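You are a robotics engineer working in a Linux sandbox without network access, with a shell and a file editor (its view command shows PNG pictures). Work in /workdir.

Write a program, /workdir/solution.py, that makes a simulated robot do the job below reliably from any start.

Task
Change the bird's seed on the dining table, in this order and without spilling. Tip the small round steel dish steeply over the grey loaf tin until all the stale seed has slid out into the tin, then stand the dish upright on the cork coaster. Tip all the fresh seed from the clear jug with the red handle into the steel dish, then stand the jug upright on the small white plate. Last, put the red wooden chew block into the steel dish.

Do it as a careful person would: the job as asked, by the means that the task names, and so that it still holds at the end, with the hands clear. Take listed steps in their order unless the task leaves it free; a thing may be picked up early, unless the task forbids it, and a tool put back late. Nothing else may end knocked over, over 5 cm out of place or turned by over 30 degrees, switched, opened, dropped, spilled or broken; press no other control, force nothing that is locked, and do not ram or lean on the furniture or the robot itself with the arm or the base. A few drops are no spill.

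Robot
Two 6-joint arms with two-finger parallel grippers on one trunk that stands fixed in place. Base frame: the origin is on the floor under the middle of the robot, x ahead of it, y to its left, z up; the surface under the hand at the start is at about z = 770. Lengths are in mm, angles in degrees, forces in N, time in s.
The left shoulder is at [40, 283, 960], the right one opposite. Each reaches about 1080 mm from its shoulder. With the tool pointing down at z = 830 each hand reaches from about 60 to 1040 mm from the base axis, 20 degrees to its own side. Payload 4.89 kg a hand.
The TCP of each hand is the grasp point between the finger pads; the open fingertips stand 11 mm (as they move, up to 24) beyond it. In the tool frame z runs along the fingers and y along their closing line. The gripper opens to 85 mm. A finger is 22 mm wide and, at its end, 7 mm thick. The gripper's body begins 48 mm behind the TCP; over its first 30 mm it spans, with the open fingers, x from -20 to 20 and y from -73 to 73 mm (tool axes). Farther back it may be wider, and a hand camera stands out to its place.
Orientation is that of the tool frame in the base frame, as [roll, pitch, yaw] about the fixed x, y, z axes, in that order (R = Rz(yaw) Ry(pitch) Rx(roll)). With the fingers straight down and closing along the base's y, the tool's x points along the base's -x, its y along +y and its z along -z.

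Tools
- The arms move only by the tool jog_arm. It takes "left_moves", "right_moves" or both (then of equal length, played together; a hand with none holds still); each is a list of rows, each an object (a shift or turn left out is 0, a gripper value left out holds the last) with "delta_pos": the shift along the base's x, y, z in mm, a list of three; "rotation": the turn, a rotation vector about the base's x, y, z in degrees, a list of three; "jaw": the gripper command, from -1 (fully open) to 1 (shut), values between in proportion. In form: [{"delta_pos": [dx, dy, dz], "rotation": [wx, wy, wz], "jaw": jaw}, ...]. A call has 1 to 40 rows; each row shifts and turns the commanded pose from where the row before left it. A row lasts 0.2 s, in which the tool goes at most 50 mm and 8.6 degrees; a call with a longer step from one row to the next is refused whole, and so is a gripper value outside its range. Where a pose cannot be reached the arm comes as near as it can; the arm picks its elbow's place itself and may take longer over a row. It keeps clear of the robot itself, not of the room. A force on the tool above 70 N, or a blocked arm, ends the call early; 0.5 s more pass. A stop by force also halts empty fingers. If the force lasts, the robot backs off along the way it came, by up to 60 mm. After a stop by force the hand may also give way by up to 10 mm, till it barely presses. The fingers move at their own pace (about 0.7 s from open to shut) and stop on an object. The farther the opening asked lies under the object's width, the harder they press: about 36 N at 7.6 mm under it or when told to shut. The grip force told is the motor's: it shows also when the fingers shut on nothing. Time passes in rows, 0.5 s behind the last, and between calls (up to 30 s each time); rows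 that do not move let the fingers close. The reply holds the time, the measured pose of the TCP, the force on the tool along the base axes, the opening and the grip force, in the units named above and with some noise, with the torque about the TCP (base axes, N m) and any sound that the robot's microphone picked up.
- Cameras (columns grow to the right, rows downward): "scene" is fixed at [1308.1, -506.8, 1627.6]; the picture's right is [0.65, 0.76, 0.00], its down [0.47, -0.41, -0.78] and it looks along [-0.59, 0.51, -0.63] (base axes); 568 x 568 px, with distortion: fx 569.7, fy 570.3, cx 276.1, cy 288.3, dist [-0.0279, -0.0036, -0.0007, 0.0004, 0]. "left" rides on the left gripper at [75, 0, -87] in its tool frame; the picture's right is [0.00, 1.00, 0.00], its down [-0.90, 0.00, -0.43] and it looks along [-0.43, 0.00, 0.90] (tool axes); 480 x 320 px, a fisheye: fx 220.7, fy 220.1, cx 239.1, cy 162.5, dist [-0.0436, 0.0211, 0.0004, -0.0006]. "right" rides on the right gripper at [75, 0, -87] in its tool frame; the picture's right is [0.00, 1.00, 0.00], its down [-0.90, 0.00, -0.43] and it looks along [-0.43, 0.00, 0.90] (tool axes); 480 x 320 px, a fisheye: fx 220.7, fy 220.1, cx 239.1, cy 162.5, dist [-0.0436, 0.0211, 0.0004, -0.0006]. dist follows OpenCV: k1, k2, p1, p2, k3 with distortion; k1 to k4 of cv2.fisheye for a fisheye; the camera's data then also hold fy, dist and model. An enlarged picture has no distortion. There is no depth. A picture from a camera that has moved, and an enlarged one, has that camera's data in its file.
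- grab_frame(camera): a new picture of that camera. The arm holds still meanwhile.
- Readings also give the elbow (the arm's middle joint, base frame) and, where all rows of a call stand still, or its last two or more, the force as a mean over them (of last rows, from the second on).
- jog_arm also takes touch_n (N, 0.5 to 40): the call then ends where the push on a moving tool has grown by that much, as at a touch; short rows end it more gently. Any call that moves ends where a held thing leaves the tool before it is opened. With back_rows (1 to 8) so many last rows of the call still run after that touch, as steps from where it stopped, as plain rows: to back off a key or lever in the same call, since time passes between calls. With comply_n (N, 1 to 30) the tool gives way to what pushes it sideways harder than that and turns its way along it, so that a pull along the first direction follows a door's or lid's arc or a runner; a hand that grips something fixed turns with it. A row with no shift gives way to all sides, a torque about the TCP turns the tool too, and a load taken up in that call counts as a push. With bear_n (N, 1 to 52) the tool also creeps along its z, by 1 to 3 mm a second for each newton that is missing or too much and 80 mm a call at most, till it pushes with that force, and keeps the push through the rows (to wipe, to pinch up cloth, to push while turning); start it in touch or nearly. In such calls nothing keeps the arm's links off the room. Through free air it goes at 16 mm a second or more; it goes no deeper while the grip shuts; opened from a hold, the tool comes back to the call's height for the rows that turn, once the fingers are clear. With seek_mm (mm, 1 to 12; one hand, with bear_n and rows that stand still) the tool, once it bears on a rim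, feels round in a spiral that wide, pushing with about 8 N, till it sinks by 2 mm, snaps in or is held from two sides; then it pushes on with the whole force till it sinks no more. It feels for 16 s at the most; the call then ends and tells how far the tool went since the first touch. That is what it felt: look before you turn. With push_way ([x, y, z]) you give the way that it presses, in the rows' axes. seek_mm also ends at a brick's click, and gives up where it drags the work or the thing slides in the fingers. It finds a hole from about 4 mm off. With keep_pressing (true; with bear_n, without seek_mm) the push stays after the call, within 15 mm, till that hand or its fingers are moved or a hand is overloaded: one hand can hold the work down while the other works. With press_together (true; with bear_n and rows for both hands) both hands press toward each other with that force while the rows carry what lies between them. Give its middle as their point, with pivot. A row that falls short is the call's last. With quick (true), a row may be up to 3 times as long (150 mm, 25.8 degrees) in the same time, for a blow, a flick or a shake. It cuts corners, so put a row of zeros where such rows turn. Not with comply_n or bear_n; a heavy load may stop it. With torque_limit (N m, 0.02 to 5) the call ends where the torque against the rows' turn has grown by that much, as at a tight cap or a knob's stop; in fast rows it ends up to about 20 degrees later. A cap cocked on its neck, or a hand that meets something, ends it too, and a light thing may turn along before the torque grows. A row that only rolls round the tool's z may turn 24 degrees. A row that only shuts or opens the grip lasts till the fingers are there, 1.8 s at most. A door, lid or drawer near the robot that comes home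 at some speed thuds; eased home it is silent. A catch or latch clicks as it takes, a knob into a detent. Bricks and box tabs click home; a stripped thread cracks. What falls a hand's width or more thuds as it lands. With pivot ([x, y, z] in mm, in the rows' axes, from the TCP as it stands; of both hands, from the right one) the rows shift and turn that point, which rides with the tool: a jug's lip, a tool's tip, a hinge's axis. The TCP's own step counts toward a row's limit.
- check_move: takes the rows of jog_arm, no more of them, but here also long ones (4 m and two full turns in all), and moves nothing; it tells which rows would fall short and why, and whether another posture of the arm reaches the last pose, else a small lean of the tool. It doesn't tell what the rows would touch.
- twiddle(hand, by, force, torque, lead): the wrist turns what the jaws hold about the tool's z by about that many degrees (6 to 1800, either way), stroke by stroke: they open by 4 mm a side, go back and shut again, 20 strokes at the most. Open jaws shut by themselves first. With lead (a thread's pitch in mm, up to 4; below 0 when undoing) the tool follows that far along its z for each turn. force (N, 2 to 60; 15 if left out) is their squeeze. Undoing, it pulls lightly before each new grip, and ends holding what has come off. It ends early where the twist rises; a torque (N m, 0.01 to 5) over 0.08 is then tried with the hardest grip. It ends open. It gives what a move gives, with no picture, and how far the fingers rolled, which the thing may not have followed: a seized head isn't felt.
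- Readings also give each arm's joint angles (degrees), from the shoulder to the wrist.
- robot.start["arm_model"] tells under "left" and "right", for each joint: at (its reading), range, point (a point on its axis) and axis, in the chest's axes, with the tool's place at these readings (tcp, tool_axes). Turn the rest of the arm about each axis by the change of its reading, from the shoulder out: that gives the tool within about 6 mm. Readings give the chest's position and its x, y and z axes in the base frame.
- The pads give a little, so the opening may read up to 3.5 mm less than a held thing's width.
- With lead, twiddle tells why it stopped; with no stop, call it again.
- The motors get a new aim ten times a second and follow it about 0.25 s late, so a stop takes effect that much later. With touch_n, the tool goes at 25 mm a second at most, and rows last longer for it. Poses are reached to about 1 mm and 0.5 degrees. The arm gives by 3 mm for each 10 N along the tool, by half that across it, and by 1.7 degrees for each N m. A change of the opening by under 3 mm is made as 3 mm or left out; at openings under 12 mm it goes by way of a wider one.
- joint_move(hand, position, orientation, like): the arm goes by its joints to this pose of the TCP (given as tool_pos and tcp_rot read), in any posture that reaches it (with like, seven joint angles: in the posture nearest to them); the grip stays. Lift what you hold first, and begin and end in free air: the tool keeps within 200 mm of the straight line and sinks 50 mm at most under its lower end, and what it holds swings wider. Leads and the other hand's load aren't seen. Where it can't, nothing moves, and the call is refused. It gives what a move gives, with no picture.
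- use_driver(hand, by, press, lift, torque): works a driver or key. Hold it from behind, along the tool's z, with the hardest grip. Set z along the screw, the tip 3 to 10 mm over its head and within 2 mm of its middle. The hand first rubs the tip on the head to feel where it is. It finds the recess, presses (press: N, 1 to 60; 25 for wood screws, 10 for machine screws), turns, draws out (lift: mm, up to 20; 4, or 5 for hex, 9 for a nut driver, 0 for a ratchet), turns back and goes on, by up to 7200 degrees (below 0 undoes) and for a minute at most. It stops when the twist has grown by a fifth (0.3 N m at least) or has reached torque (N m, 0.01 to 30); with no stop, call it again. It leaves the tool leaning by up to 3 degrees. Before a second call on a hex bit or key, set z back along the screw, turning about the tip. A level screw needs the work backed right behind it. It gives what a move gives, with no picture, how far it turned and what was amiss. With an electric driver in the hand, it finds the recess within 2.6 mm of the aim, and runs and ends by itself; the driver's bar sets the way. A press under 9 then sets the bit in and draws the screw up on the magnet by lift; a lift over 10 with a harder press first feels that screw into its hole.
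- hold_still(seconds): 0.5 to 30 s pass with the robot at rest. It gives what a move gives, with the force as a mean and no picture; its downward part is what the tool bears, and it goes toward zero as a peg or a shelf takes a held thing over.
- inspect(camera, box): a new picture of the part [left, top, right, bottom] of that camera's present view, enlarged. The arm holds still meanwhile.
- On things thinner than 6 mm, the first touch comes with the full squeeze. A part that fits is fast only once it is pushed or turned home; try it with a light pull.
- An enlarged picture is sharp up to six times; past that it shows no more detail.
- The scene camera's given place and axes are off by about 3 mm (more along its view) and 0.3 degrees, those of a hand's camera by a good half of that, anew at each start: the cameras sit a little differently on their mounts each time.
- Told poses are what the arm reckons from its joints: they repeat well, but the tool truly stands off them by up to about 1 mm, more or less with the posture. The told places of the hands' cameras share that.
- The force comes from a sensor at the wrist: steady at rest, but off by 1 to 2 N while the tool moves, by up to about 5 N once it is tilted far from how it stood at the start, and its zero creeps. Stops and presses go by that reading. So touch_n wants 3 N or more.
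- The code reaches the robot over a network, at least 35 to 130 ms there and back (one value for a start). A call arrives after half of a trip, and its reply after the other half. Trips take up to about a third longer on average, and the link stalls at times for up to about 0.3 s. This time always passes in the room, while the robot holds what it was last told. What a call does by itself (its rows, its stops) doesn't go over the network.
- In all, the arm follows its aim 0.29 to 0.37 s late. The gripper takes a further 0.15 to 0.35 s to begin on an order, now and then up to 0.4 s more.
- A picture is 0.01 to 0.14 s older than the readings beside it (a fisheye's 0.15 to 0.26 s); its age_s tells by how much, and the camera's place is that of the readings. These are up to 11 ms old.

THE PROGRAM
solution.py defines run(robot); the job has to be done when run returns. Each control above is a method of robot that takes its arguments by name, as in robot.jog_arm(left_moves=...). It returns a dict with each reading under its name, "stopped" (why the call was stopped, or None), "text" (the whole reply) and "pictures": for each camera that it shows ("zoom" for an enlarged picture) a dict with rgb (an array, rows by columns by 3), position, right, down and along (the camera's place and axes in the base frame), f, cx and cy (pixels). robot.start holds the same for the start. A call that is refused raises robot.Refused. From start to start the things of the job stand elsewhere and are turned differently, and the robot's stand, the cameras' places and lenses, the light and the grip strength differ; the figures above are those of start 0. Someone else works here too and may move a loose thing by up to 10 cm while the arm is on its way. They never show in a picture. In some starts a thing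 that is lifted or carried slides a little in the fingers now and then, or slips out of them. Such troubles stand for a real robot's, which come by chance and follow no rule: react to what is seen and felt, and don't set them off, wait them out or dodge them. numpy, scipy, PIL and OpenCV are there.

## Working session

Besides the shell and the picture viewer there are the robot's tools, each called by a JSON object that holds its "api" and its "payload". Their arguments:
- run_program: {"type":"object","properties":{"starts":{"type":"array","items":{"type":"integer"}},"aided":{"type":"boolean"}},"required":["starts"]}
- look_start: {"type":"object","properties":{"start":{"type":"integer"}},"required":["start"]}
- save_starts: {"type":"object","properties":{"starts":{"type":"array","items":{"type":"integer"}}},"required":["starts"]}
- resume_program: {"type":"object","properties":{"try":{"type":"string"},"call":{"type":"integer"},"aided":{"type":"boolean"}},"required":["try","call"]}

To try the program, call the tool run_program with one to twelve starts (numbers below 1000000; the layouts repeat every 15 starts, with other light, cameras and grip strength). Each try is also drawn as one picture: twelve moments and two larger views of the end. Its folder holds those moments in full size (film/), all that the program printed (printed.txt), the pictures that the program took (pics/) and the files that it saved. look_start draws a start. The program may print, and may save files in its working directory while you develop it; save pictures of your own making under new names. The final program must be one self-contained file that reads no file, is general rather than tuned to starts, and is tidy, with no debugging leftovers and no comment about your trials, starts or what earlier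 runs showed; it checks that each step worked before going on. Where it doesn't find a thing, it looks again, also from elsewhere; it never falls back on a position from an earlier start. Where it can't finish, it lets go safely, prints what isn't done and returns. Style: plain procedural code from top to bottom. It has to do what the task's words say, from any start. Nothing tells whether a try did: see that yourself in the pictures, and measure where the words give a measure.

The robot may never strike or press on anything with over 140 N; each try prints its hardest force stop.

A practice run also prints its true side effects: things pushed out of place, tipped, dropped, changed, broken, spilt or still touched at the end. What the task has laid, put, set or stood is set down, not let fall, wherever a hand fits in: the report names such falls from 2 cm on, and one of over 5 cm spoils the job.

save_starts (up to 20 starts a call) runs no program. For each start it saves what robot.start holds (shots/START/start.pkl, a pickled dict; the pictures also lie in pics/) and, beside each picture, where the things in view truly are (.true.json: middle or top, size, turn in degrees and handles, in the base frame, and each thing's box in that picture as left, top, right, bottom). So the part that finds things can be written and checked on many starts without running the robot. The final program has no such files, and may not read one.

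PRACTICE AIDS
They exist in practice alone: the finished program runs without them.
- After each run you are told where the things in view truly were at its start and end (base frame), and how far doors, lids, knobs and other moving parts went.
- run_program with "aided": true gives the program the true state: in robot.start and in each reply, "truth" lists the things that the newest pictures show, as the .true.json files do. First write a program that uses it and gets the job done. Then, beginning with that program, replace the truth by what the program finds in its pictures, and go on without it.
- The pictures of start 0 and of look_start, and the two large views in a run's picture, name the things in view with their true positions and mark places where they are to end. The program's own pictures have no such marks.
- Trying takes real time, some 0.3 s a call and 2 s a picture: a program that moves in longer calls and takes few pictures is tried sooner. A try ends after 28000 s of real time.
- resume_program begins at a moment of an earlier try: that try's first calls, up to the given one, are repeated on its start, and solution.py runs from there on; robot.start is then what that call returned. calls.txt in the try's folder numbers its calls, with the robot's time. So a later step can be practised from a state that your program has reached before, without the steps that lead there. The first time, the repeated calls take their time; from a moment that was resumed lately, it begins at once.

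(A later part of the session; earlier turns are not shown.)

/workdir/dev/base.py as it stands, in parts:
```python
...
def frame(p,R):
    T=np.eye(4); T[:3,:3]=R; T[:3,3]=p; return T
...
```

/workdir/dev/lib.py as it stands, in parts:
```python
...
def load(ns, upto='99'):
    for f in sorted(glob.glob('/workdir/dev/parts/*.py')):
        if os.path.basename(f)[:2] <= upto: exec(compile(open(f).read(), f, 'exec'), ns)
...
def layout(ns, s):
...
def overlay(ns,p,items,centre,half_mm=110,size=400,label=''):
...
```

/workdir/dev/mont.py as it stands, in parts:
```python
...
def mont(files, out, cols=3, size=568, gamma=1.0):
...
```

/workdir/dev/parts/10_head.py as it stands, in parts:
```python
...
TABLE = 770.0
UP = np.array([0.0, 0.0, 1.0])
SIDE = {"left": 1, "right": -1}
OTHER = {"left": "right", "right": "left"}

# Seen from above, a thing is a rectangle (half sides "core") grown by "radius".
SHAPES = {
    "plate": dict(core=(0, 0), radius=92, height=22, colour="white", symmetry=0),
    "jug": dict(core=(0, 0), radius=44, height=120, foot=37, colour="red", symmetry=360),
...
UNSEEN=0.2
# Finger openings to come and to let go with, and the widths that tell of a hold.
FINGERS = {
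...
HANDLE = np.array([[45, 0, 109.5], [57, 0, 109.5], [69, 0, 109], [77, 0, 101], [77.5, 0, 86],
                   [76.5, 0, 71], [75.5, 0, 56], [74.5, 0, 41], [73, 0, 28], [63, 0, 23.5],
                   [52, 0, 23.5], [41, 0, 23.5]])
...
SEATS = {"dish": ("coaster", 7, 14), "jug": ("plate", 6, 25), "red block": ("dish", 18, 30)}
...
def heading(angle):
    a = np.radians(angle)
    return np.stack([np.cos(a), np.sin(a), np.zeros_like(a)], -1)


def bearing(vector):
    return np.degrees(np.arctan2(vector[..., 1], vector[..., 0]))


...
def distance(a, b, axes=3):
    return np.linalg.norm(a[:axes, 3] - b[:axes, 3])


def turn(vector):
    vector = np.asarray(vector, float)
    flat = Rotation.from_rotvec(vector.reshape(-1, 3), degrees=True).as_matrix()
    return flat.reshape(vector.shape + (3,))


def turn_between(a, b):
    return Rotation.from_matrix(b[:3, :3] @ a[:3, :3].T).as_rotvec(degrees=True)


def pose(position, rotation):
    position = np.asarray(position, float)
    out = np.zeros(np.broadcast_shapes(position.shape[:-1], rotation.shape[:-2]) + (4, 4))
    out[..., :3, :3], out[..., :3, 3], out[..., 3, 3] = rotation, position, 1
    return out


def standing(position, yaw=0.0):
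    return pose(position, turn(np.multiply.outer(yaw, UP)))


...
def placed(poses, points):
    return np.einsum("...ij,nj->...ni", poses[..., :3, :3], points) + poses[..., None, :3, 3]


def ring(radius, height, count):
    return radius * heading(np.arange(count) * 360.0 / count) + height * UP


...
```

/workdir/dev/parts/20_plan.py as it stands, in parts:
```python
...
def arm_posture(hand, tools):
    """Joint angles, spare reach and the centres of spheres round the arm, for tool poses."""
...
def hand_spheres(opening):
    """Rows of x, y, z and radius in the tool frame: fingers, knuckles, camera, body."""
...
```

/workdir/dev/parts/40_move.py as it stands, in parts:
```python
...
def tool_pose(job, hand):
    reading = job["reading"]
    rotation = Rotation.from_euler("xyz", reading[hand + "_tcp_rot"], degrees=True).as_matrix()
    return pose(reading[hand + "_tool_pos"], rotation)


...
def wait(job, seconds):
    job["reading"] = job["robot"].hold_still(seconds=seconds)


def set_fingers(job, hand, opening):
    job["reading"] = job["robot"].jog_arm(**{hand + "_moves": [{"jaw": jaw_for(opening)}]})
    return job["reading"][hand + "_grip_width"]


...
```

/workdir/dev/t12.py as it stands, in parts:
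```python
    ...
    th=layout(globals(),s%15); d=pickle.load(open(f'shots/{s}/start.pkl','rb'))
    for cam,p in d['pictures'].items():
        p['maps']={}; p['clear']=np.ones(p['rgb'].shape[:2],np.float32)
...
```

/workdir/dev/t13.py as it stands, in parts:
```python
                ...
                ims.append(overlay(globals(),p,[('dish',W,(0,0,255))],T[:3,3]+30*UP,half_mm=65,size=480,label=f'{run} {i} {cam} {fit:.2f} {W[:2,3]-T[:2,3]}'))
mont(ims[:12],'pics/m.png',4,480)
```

```bash
cd /workdir && cp -r dev/parts dev/parts_v1 && git mv 2>/dev/null; mv dev/parts/40_move.py dev/parts/25_move.py && python3 - <<'E'
import re
p='dev/parts/10_head.py'; s=open(p).read()
a=s.index('# Seen from above'); b=s.index('# Finger openings')
s=s[:a]+'''# Seen from above, a thing is a rectangle (half sides "core") grown by "radius". "rim" is the radius
# and the height of the edge that shows best in a picture. The tallest things come first.
SHAPES = {
    "jug": dict(core=(0, 0), radius=44, height=120, rim=(43.3, 119), foot=37, colour="red", symmetry=360),
    "tin": dict(core=(105, 50), radius=10, height=65, rim=(9, 63), colour="grey", symmetry=180),
    "dish": dict(core=(0, 0), radius=44, height=50, rim=(44.5, 51), foot=35.5, colour="any", symmetry=0),
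    "red block": dict(core=(12, 12), radius=3, height=30, rim=(2.5, 29), colour="red", symmetry=90),
    "blue block": dict(core=(12, 12), radius=3, height=30, rim=(2.5, 29), colour="blue", symmetry=90),
    "plate": dict(core=(0, 0), radius=92, height=22, rim=(92, 20), colour="white", symmetry=0),
    "coaster": dict(core=(0, 0), radius=48, height=7, rim=(48, 4.5), colour="cork", symmetry=0),
}
FAINT = 2.5
NEUTRAL = 0.2
'''+s[b:]
open(p,'w').write(s)
E
cat > dev/parts/30_see.py <<'E'

# ---------------------------------------------------------------- pictures

def project(camera, points):
    """Pixel columns and rows of points in the base frame."""
    axes = np.column_stack([camera["right"], camera["down"], camera["along"]])
    x, y, z = np.moveaxis(((points - camera["position"]) @ axes).astype(np.float32), -1, 0)
    k = [float(value) for value in camera.get("dist", (0, 0))]
    if camera.get("model") == "fisheye":
        off = np.hypot(x, y) + 1e-6
        angle = np.arctan2(off, z)
        scale = angle * (1 + np.polyval(k[::-1] + [0], angle ** 2)) / off
    else:
        z = np.maximum(z, 1)
        off = np.minimum((x * x + y * y) / (z * z), 1)
        scale = (1 + k[0] * off + k[1] * off ** 2) / z
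    return (camera["f"] * scale * x + camera["cx"], camera.get("fy", camera["f"]) * scale * y + camera["cy"])


def covered(picture, solids):
    """The picture, with what lies behind these convex solids (arrays of points) marked as hidden."""
    clear = picture["clear"].copy()
    for points in solids:
        if ((points - picture["position"]) @ picture["along"]).min() > 1:
            pixels = np.clip(np.column_stack(project(picture, points)), -9999, 9999).astype(np.int32)
            cv2.fillConvexPoly(clear, cv2.convexHull(pixels), 0)
    return {**picture, "clear": clear}


def solids_of(name, where):
    shape, top = SHAPES[name], outline_of(name, 24)[0]
    narrower = shape.get("foot", shape["radius"]) / shape["radius"]
    solids = [np.vstack([top, top * (narrower, narrower, 0)])]
    if name == "jug":
        solids.append(np.vstack([HANDLE + 9 * point for point in BALL]))
    return [placed(where, points) for points in solids]


def robot_solids(job):
    solids = []
    for hand in SIDE:
        tool, body = tool_pose(job, hand), hand_spheres(job["reading"][hand + "_grip_width"])
        _, _, arm, radii = arm_posture(hand, tool)
        spheres = zip([*arm, *placed(tool, body[:, :3])], [*radii, *body[:, 3]])
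        solids += [centre + radius * BALL for centre, radius in spheres]
    return solids


def prepared(job, camera, picture):
    clear = np.ones(picture["rgb"].shape[:2], np.float32)
    if picture.get("model") == "fisheye":
        rows, columns = np.indices(clear.shape)
        clear[np.hypot(columns - picture["cx"], rows - picture["cy"]) > 0.48 * clear.shape[1]] = 0
    error = (2, 0.004) if camera == "scene" else (1, 0.0025)
    return covered({**picture, "clear": clear, "maps": {}, "error": error}, robot_solids(job))


def look(job, cameras=("scene", "left", "right"), spot=None, span=0):
    """New pictures; with a spot, from the cameras that see it, enlarged to so far round it."""
    wait(job, 0.5)
    robot, pictures = job["robot"], []
    for camera in cameras:
        first, half = robot.start["pictures"][camera], np.inf
        if spot is not None:
            back = job["first"][camera] @ np.linalg.inv(tool_pose(job, camera)) if camera in SIDE else np.eye(4)
            then = placed(back, spot[None])[0]
            size, middle = np.array(first["rgb"].shape[1::-1]), np.array(project(first, then))
            if (middle < 0).any() or (middle > size).any():
                continue
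            half = round(span * first["f"] / np.linalg.norm(then - first["position"]))
        if half < 0.36 * min(first["rgb"].shape[:2]):
            column, row = (int(value) for value in np.clip(middle, half, size - half))
            reply = robot.inspect(camera=camera, box=[column - half, row - half, column + half, row + half])
            pictures.append(prepared(job, camera, reply["pictures"]["zoom"]))
        else:
            pictures.append(prepared(job, camera, robot.grab_frame(camera=camera)["pictures"][camera]))
    return pictures


def ramp(values, zero, one):
    return np.clip((values - zero) / (one - zero), 0, 1)


def colour_map(picture, colour):
    """How well each pixel has one of the things' colours, from 0 to 1."""
    r, g, b = cv2.split(cv2.GaussianBlur(picture["rgb"].astype(np.float32), (0, 0), 0.7) + 4)
    warm, cool = np.log(r / g), np.log(b / g)
    return {"red": ramp(warm, 0.45, 0.75) * ramp(cool, -0.45, -0.3),
            "blue": ramp(cool - warm, 0.3, 0.5),
            "cork": ramp(np.hypot(warm - 0.37, cool + 0.46), 0.3, 0.18) * ramp(r, 70, 110),
            "white": ramp(np.hypot(warm - 0.05, cool + 0.05), 0.3, 0.2) * ramp(g, 90, 130),
            "grey": ramp(np.hypot(warm, cool), 0.3, 0.1),
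            "any": np.ones_like(r)}[colour]


def edge_map(picture, blur):
    """Cosine and sine of twice the direction of the edges, each weakened where the edge is faint."""
    image = cv2.GaussianBlur(picture["rgb"].astype(np.float32), (0, 0), 0.7 + blur / 8)
    dx, dy = cv2.Sobel(image, -1, 1, 0) / 8, cv2.Sobel(image, -1, 0, 1) / 8
    xx, yy, xy = (cv2.GaussianBlur(part.mean(-1), (0, 0), blur) for part in (dx * dx, dy * dy, dx * dy))
    return np.dstack([xx - yy, 2 * xy]) / (xx + yy + FAINT ** 2 / blur)[..., None]


def sample(image, pixels):
    return cv2.remap(image, *(part.astype(np.float32) for part in pixels), cv2.INTER_LINEAR)


# ---------------------------------------------------------------- finding things

def outline_of(name, count):
    """Evenly spaced points round a thing's top edge, and as many a little farther along it."""
    shape = SHAPES[name]
    around = ring(1, 0, 360) @ turn(0.5 * UP)
    dense = np.sign(around) * (*shape["core"], 0) + shape["rim"][0] * around + shape["rim"][1] * UP
    dense = np.vstack([dense, dense[:1]])
    along = np.concatenate([[0], np.cumsum(np.linalg.norm(np.diff(dense, axis=0), axis=1))])
    marks = (np.arange(count) + 0.5) / count * along[-1]
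    return [np.column_stack([np.interp(marks + on, along, part) for part in dense.T]) for on in (0, 0.5)]


def edges_of(name, eyes, count):
    """Like outline_of, with a vessel's sides and foot as seen from each of these places."""
    shape = SHAPES[name]
    edges = [np.broadcast_to(points, (len(eyes), count, 3)) for points in outline_of(name, count)]
    if "foot" not in shape:
        return edges
    flare = (shape["radius"] - shape["foot"]) / shape["height"]
    span = np.arccos(np.clip((shape["foot"] + flare * eyes[:, 2]) / np.hypot(*eyes[:, :2].T), -1, 0.95))
    steps = np.linspace(0.15, 0.85, count // 6)
    across = np.concatenate([-np.ones_like(steps), np.ones_like(steps), 2 * steps - 1])
    level = np.concatenate([steps, steps, 0 * steps]) * shape["height"]
    for i, on in enumerate((0, 0.5)):
        angle = bearing(eyes)[:, None] + np.degrees(span)[:, None] * across + on * (level == 0)
        z = (level + on * (level > 0))[:, None]
        edges[i] = np.concatenate([edges[i], (shape["foot"] + flare * z) * heading(angle) + z * UP], 1)
    return edges


def spots_of(name):
    """Points that lie within a thing and show its colour."""
    if name == "jug":
        return HANDLE[1:-1]
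    if "block" in name:
        return np.array(list(itertools.product((-9, 9), (-9, 9), (8, 24))), float)
    return outline_of(name, 8)[0] * (0.8, 0.8, 0.9)


def error_at(picture, where):
    """How far off a camera may place a thing."""
    return picture["error"][0] + picture["error"][1] * np.linalg.norm(where[:3, 3] - picture["position"])


def likeness(picture, name, poses, tolerance):
    """How well a thing at each pose fits a picture, from 0 to 1, and how much of it would be in view."""
    colour, eye, maps = SHAPES[name]["colour"], picture["position"], picture["maps"]
    pixels = tolerance * picture["f"] / np.median(np.linalg.norm(poses[:, :3, 3] - eye, axis=1))
    blur = 2 ** np.round(np.log2(np.clip(pixels / 2, 1, 16)))
    if blur not in maps:
        maps[blur] = edge_map(picture, blur)
    if (colour, blur) not in maps:
        maps[colour, blur] = cv2.GaussianBlur(colour_map(picture, colour), (0, 0), blur * 0.6)
    eyes = np.einsum("nji,nj->ni", poses[:, :3, :3], eye - poses[:, :3, 3])
    here, onward = (project(picture, points @ poses[:, :3, :3].transpose(0, 2, 1) + poses[:, None, :3, 3])
                    for points in edges_of(name, eyes, 24 if tolerance > 10 else 72))
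    du, dv = np.subtract(onward, here)
    cos, sin = np.moveaxis(sample(maps[blur], here), -1, 0)
    agree = (cos * (dv * dv - du * du) - sin * 2 * du * dv) / (du * du + dv * dv + 1e-12)
    seen = sample(picture["clear"], here)
    fit = (agree * seen).sum(1) / (seen.sum(1) + 1e-3)
    if colour != "any":
        spots = project(picture, placed(poses, spots_of(name)))
        shown = sample(picture["clear"], spots)
        fit *= ((sample(maps[colour, blur], spots) * shown).sum(1) + 0.5) / (shown.sum(1) + 1)
    return fit, seen.mean(1)


def evidence(pictures, name, poses, step):
    """Above 0 where the pictures speak for a pose, below where against it, 0 where it is hidden."""
    total = np.zeros(len(poses))
    for picture in pictures:
        fit, seen = likeness(picture, name, poses, max(step, error_at(picture, poses[len(poses) // 2])))
        total += (fit - NEUTRAL) * seen
    return total


def refine(pictures, name, where):
    """Shift and turn a pose on the table until it fits best: (evidence, pose)."""
    size = HANDLE[:, 0].max() if name == "jug" else SHAPES[name]["core"][0] * 1.5
    grid = np.array(list(itertools.product(range(-2, 3), range(-2, 3), range(-2, 3) if size else [0])), float)
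    for step in (8, 4, 2, 1, 0.5):
        turns = turn(np.multiply.outer(np.degrees(step * grid[:, 2] / max(size, 1)), UP))
        poses = pose(where[:3, 3] + step * grid * (1, 1, 0), turns @ where[:3, :3])
        scores = evidence(pictures, name, poses, step) - 1e-4 * abs(grid).sum(1)
        where = poses[scores.argmax()]
    return scores.max(), where


def find(job, name, pictures, low, high):
    """The best fit of a thing within a rectangle of the table: (evidence, pose, how far it may be off)."""
    things, held = job["things"], job["held"]
    seat, rise, _ = SEATS.get(name, (None, 0, 0))
    taller = {other: things[other] for other in list(SHAPES)[:list(SHAPES).index(name)]
              if other in things and other != seat}
    if held:
        taller[held[1]] = tool_pose(job, held[0]) @ np.linalg.inv(held[2])
    solids = [solid for other, where in taller.items() for solid in solids_of(other, where)]
    pictures = [covered(picture, solids) for picture in pictures]
    spots = np.array([(*spot, TABLE) for spot in itertools.product(*map(np.arange, low, high, (12, 12)))])
    if seat in things:
        seated = np.linalg.norm(spots[:, :2] - things[seat][:2, 3], axis=1) < SHAPES[seat]["radius"]
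        spots[seated, 2] = things[seat][2, 3] + rise
    yaws = np.arange(0.0, SHAPES[name]["symmetry"] or 1, 30 if "block" in name else 10)
    scores = np.array([evidence(pictures, name, standing(spots, np.full(len(spots), yaw)), 12) for yaw in yaws])
    fits = []
    for _ in range(4):
        yaw, spot = np.unravel_index(scores.argmax(), scores.shape)
        fits.append(refine(pictures, name, standing(spots[spot], yaws[yaw])))
        scores[:, np.linalg.norm(spots - spots[spot], axis=1) < 30] = -np.inf
    score, where = max(fits, key=lambda fit: fit[0])
    job.get("dbg", []).append(fits)
    errors = [error_at(picture, where) for picture in pictures if evidence([picture], name, where[None], 0) > 0.1]
    return score, where, min(errors, default=10)
E
python3 - <<'E'
p='/workdir/dev/parts/10_head.py'; s=open(p).read()
s=s.replace('''OTHER = {"left": "right", "right": "left"}
''','''BALL = np.array([way / np.linalg.norm(way) for way in itertools.product((-1, 0, 1), repeat=3) if any(way)])
''')
open(p,'w').write(s)
E
cat > dev/t15.py <<'E'
import sys; sys.path.insert(0,'dev')
from lib import *; from mont import mont
load(globals(),'40')
np.set_printoptions(precision=1,suppress=True,linewidth=200)
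ims=[]
L=pickle.load(open(f'runs/010_start41/log.pkl','rb'))
for i,e in enumerate(L):
    if i in (0,1,2,5,11,12,22,23,33,35):
        job=dict(reading=e['reading'])
        for cam,p in e['pics'].items():
            p=prepared(job,cam,p)
            im=(255*(p['rgb'][:,:,::-1]/255.)**0.75).astype(np.uint8).copy()
            cs,_=cv2.findContours((p['clear']<.5).astype(np.uint8),cv2.RETR_LIST,cv2.CHAIN_APPROX_NONE); cv2.drawContours(im,cs,-1,(0,255,0),1)
            cv2.putText(im,f"{i} {e['tag']} {e['name']} {cam} {im.shape}",(4,16),0,0.55,(0,255,255),1); ims.append(im)
mont(ims[:20],'pics/m.png',5,400)
E
python3 dev/t15.py
```

```text
(no output)
```

View /workdir/pics/m.png

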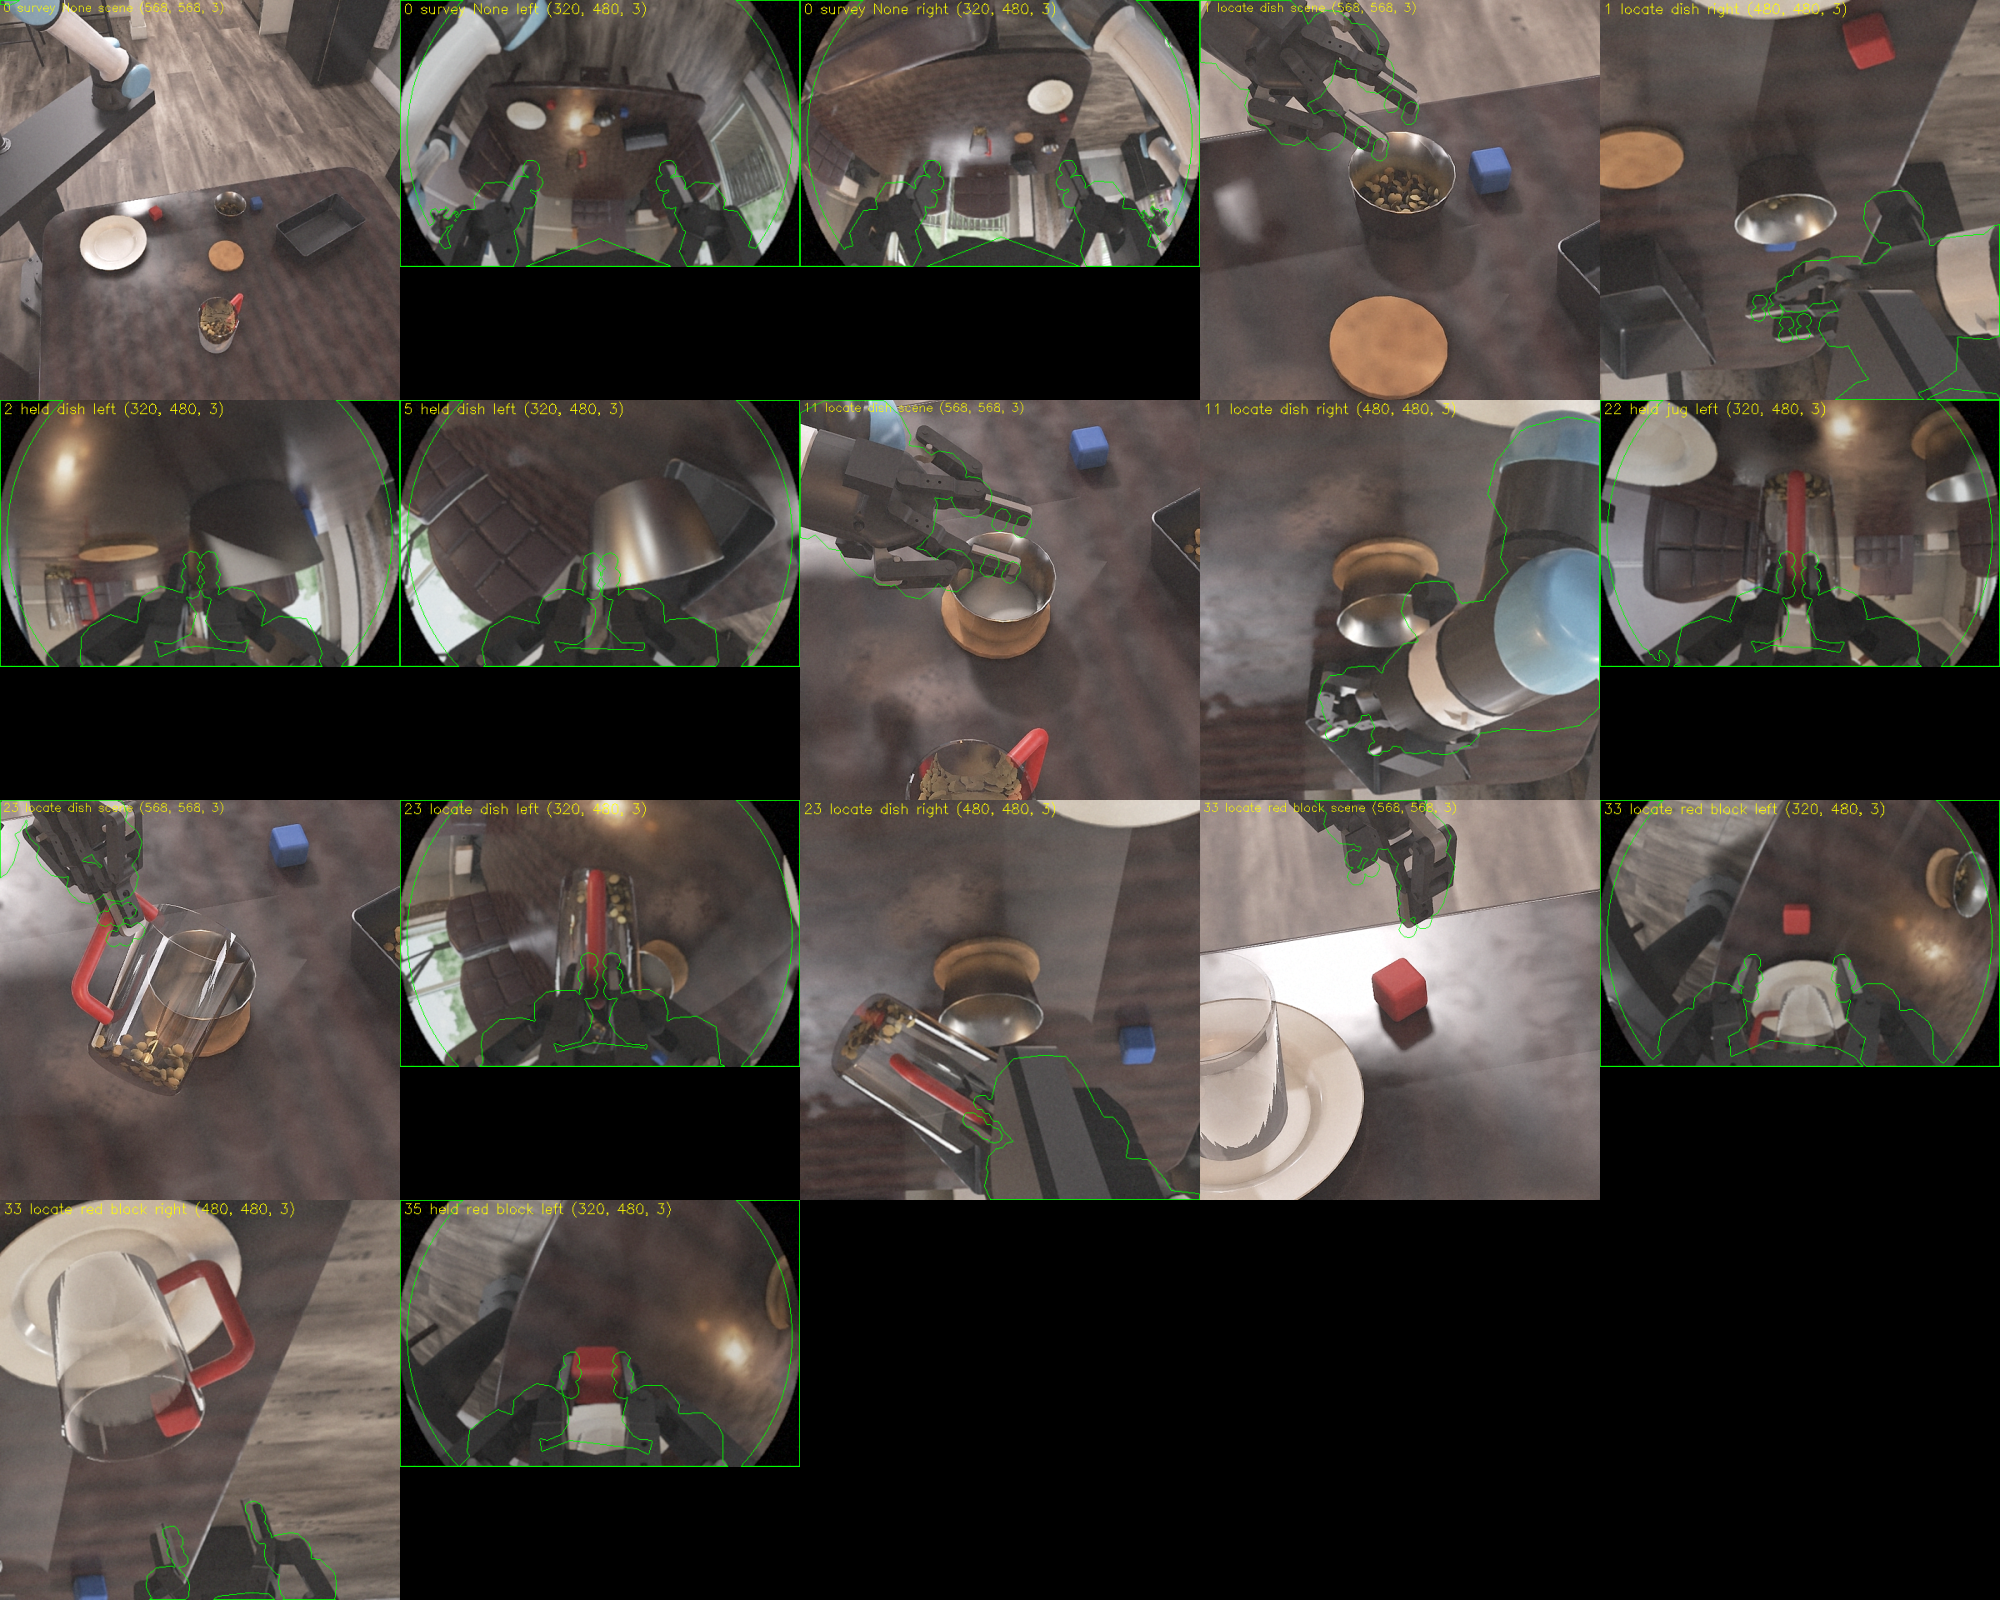

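```bash
cd /workdir && cat > dev/t16.py <<'E'
import sys; sys.path.insert(0,'dev')
from lib import *; from mont import mont
load(globals(),'40')
np.set_printoptions(precision=2,suppress=True,linewidth=200)
exec(sys.argv[2]) if len(sys.argv)>2 else 0
R={}
for s in eval(sys.argv[1]):
    th=layout(globals(),s%15); d=pickle.load(open(f'shots/{s}/start.pkl','rb'))
    job=dict(reading=d,things={},held=None,dbg=[]); t0=time.time()
    pics=[prepared(job,c,p) for c,p in d['pictures'].items()]; o=[]
    for n in SHAPES:
        sc,W,err=find(job,n,pics,(200,-450),(1150,1000)); job['things'][n]=W
        if n not in th: continue
        e=distance(W,th[n]); alt=max([f[0] for f in job['dbg'][-1] if distance(f[1],W)>25],default=0)
        dy=abs((turn_between(W,th[n])[2]+SHAPES[n]['symmetry']/2)%(SHAPES[n]['symmetry'] or 1e-9)-SHAPES[n]['symmetry']/2)
        R.setdefault(n,[]).append((sc,alt,e,dy))
        if e>12 or sc<0.3 or alt>0.6*sc: o.append(f'{n} sc {sc:.2f} alt {alt:.2f} e {e:.0f} true {refine(pics,n,th[n])[0]:.2f};')
    print(s,f'{time.time()-t0:.0f}s',*o,flush=True)
for k,l in R.items():
    l=np.array(l); print(k,len(l),'score',np.percentile(l[:,0],[0,10,50]),'alt',np.percentile(l[:,1],[50,100]),'err',np.percentile(l[:,2],[50,90,100]),'yaw',np.percentile(l[:,3],[50,90,100]))
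E
export OMP_NUM_THREADS=1 OPENBLAS_NUM_THREADS=1; (python3 dev/t16.py "range(0,20,2)" > /tmp/a.txt 2>&1 &  python3 dev/t16.py "range(1,20,2)" > /tmp/b.txt 2>&1; wait); cat /tmp/a.txt /tmp/b.txt
```

```text
0 11s
2 11s jug sc 0.00 alt 0.00 e 413 true 0.04; dish sc 0.56 alt 0.41 e 4 true 0.56;
4 11s dish sc 1.04 alt 0.78 e 4 true 1.04;
6 10s dish sc 0.40 alt 0.40 e 220 true 0.39;
8 11s
10 11s
12 11s
14 11s jug sc 0.25 alt 0.06 e 8 true 0.25; dish sc 0.91 alt 0.58 e 9 true 0.91;
16 11s jug sc 0.29 alt 0.00 e 6 true 0.29;
18 10s
jug 10 score [0.   0.23 0.43] alt [0.   0.06] err [  5.24  50.49 413.34] yaw [ 1.5   5.84 33.  ]
tin 10 score [0.5  0.74 1.  ] alt [0.19 0.34] err [5.44 7.43 7.83] yaw [0.5  1.14 1.54]
dish 10 score [0.4  0.55 0.91] alt [0.47 0.78] err [  5.69  31.04 220.1 ] yaw [0. 0. 0.]
red block 10 score [0.81 0.83 1.11] alt [0.05 0.08] err [3.16 4.65 5.7 ] yaw [0.8  2.23 3.04]
blue block 7 score [0.72 0.78 0.96] alt [0.1  0.19] err [4.03 5.79 6.5 ] yaw [0.92 1.19 1.59]
plate 10 score [1.49 1.66 2.04] alt [0.   0.08] err [3.73 5.45 5.85] yaw [0. 0. 0.]
coaster 10 score [0.61 0.89 1.31] alt [0.13 0.17] err [4.2  6.08 8.32] yaw [0. 0. 0.]
1 11s
3 11s jug sc 0.27 alt 0.00 e 5 true 0.27;
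5 10s dish sc 0.80 alt 0.45 e 12 true 0.80;
7 11s jug sc 0.19 alt 0.06 e 11 true 0.19;
9 11s dish sc 0.70 alt 0.48 e 7 true 0.70;
11 11s
13 11s jug sc 0.28 alt -0.03 e 3 true 0.28;
15 11s
17 10s jug sc 0.01 alt 0.00 e 638 true 0.08; dish sc 0.60 alt 0.51 e 8 true 0.60;
19 10s dish sc 0.88 alt 0.53 e 4 true 0.88;
jug 10 score [0.01 0.17 0.34] alt [0.   0.06] err [  6.06  73.4  638.13] yaw [ 2.66  8.03 33.  ]
tin 10 score [0.77 0.79 0.94] alt [0.23 0.41] err [4.67 7.08 7.16] yaw [0.73 1.02 1.18]
dish 10 score [0.6  0.69 0.87] alt [0.45 0.53] err [ 6.36  8.43 12.26] yaw [0. 0. 0.]
red block 10 score [0.62 0.66 0.91] alt [0.05 0.1 ] err [3.37 4.98 5.52] yaw [1.3  1.92 2.45]
blue block 6 score [0.35 0.5  0.71] alt [0.12 0.16] err [4.14 6.87 8.51] yaw [0.68 0.8  0.92]
plate 10 score [1.44 1.57 2.06] alt [0.   0.07] err [3.12 4.66 5.1 ] yaw [0. 0. 0.]
coaster 10 score [1.04 1.23 1.41] alt [0.13 0.15] err [4.25 5.45 5.85] yaw [0. 0. 0.]
```

```bash
cd /workdir && cat > dev/t17.py <<'E'
import sys; sys.path.insert(0,'dev')
from lib import *; from mont import mont
load(globals(),'40')
np.set_printoptions(precision=2,suppress=True,linewidth=200)
ims=[]
for s,n in eval(sys.argv[1]):
    th=layout(globals(),s%15); d=pickle.load(open(f'shots/{s}/start.pkl','rb'))
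    job=dict(reading=d,things=dict(th),held=None,dbg=[])
    pics=[prepared(job,c,p) for c,p in d['pictures'].items()]
    find(job,n,pics,(200,-450),(1150,1000)); print(s,n,[(round(f[0],2),min(th,key=lambda k:distance(th[k],f[1]))) for f in job['dbg'][-1]])
    W=refine(pics,n,th[n])[1]
    for p in pics:
        f,se=likeness(p,n,W[None],error_at(p,W))
        if se[0]>0.1: ims.append(overlay(globals(),p,[(n,W,(0,255,0))],W[:3,3]+30*UP,size=330,label=f'{s} {f[0]:.2f} seen {se[0]:.2f}'))
mont(ims,'pics/m.png',6,330)
E
python3 dev/t17.py "[(2,'jug'),(7,'jug'),(14,'jug'),(17,'jug'),(3,'jug'),(6,'dish'),(2,'dish'),(5,'dish'),(4,'dish'),(14,'dish')]"
```

```text
2 jug [(np.float64(0.0), 'coaster'), (np.float64(0.0), 'coaster'), (np.float64(0.0), 'coaster'), (np.float64(0.0), 'coaster')]
7 jug [(np.float64(0.19), 'jug'), (np.float64(0.06), 'jug'), (np.float64(-0.0), 'plate'), (np.float64(-0.02), 'plate')]
14 jug [(np.float64(0.25), 'jug'), (np.float64(0.06), 'coaster'), (np.float64(0.01), 'blue block'), (np.float64(0.02), 'blue block')]
17 jug [(np.float64(0.01), 'jug'), (np.float64(0.01), 'jug'), (np.float64(0.0), 'coaster'), (np.float64(0.0), 'coaster')]
3 jug [(np.float64(0.27), 'jug'), (np.float64(0.0), 'dish'), (np.float64(0.0), 'dish'), (np.float64(0.0), 'dish')]
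6 dish [(np.float64(0.4), 'dish'), (np.float64(0.44), 'jug'), (np.float64(0.3), 'coaster'), (np.float64(0.18), 'plate')]
2 dish [(np.float64(0.56), 'dish'), (np.float64(0.44), 'coaster'), (np.float64(0.41), 'plate'), (np.float64(0.39), 'plate')]
5 dish [(np.float64(0.8), 'dish'), (np.float64(0.53), 'jug'), (np.float64(0.3), 'coaster'), (np.float64(0.25), 'plate')]
4 dish [(np.float64(1.04), 'dish'), (np.float64(0.84), 'coaster'), (np.float64(0.54), 'jug'), (np.float64(0.24), 'plate')]
14 dish [(np.float64(0.91), 'dish'), (np.float64(0.55), 'coaster'), (np.float64(0.48), 'jug'), (np.float64(0.31), 'plate')]
```

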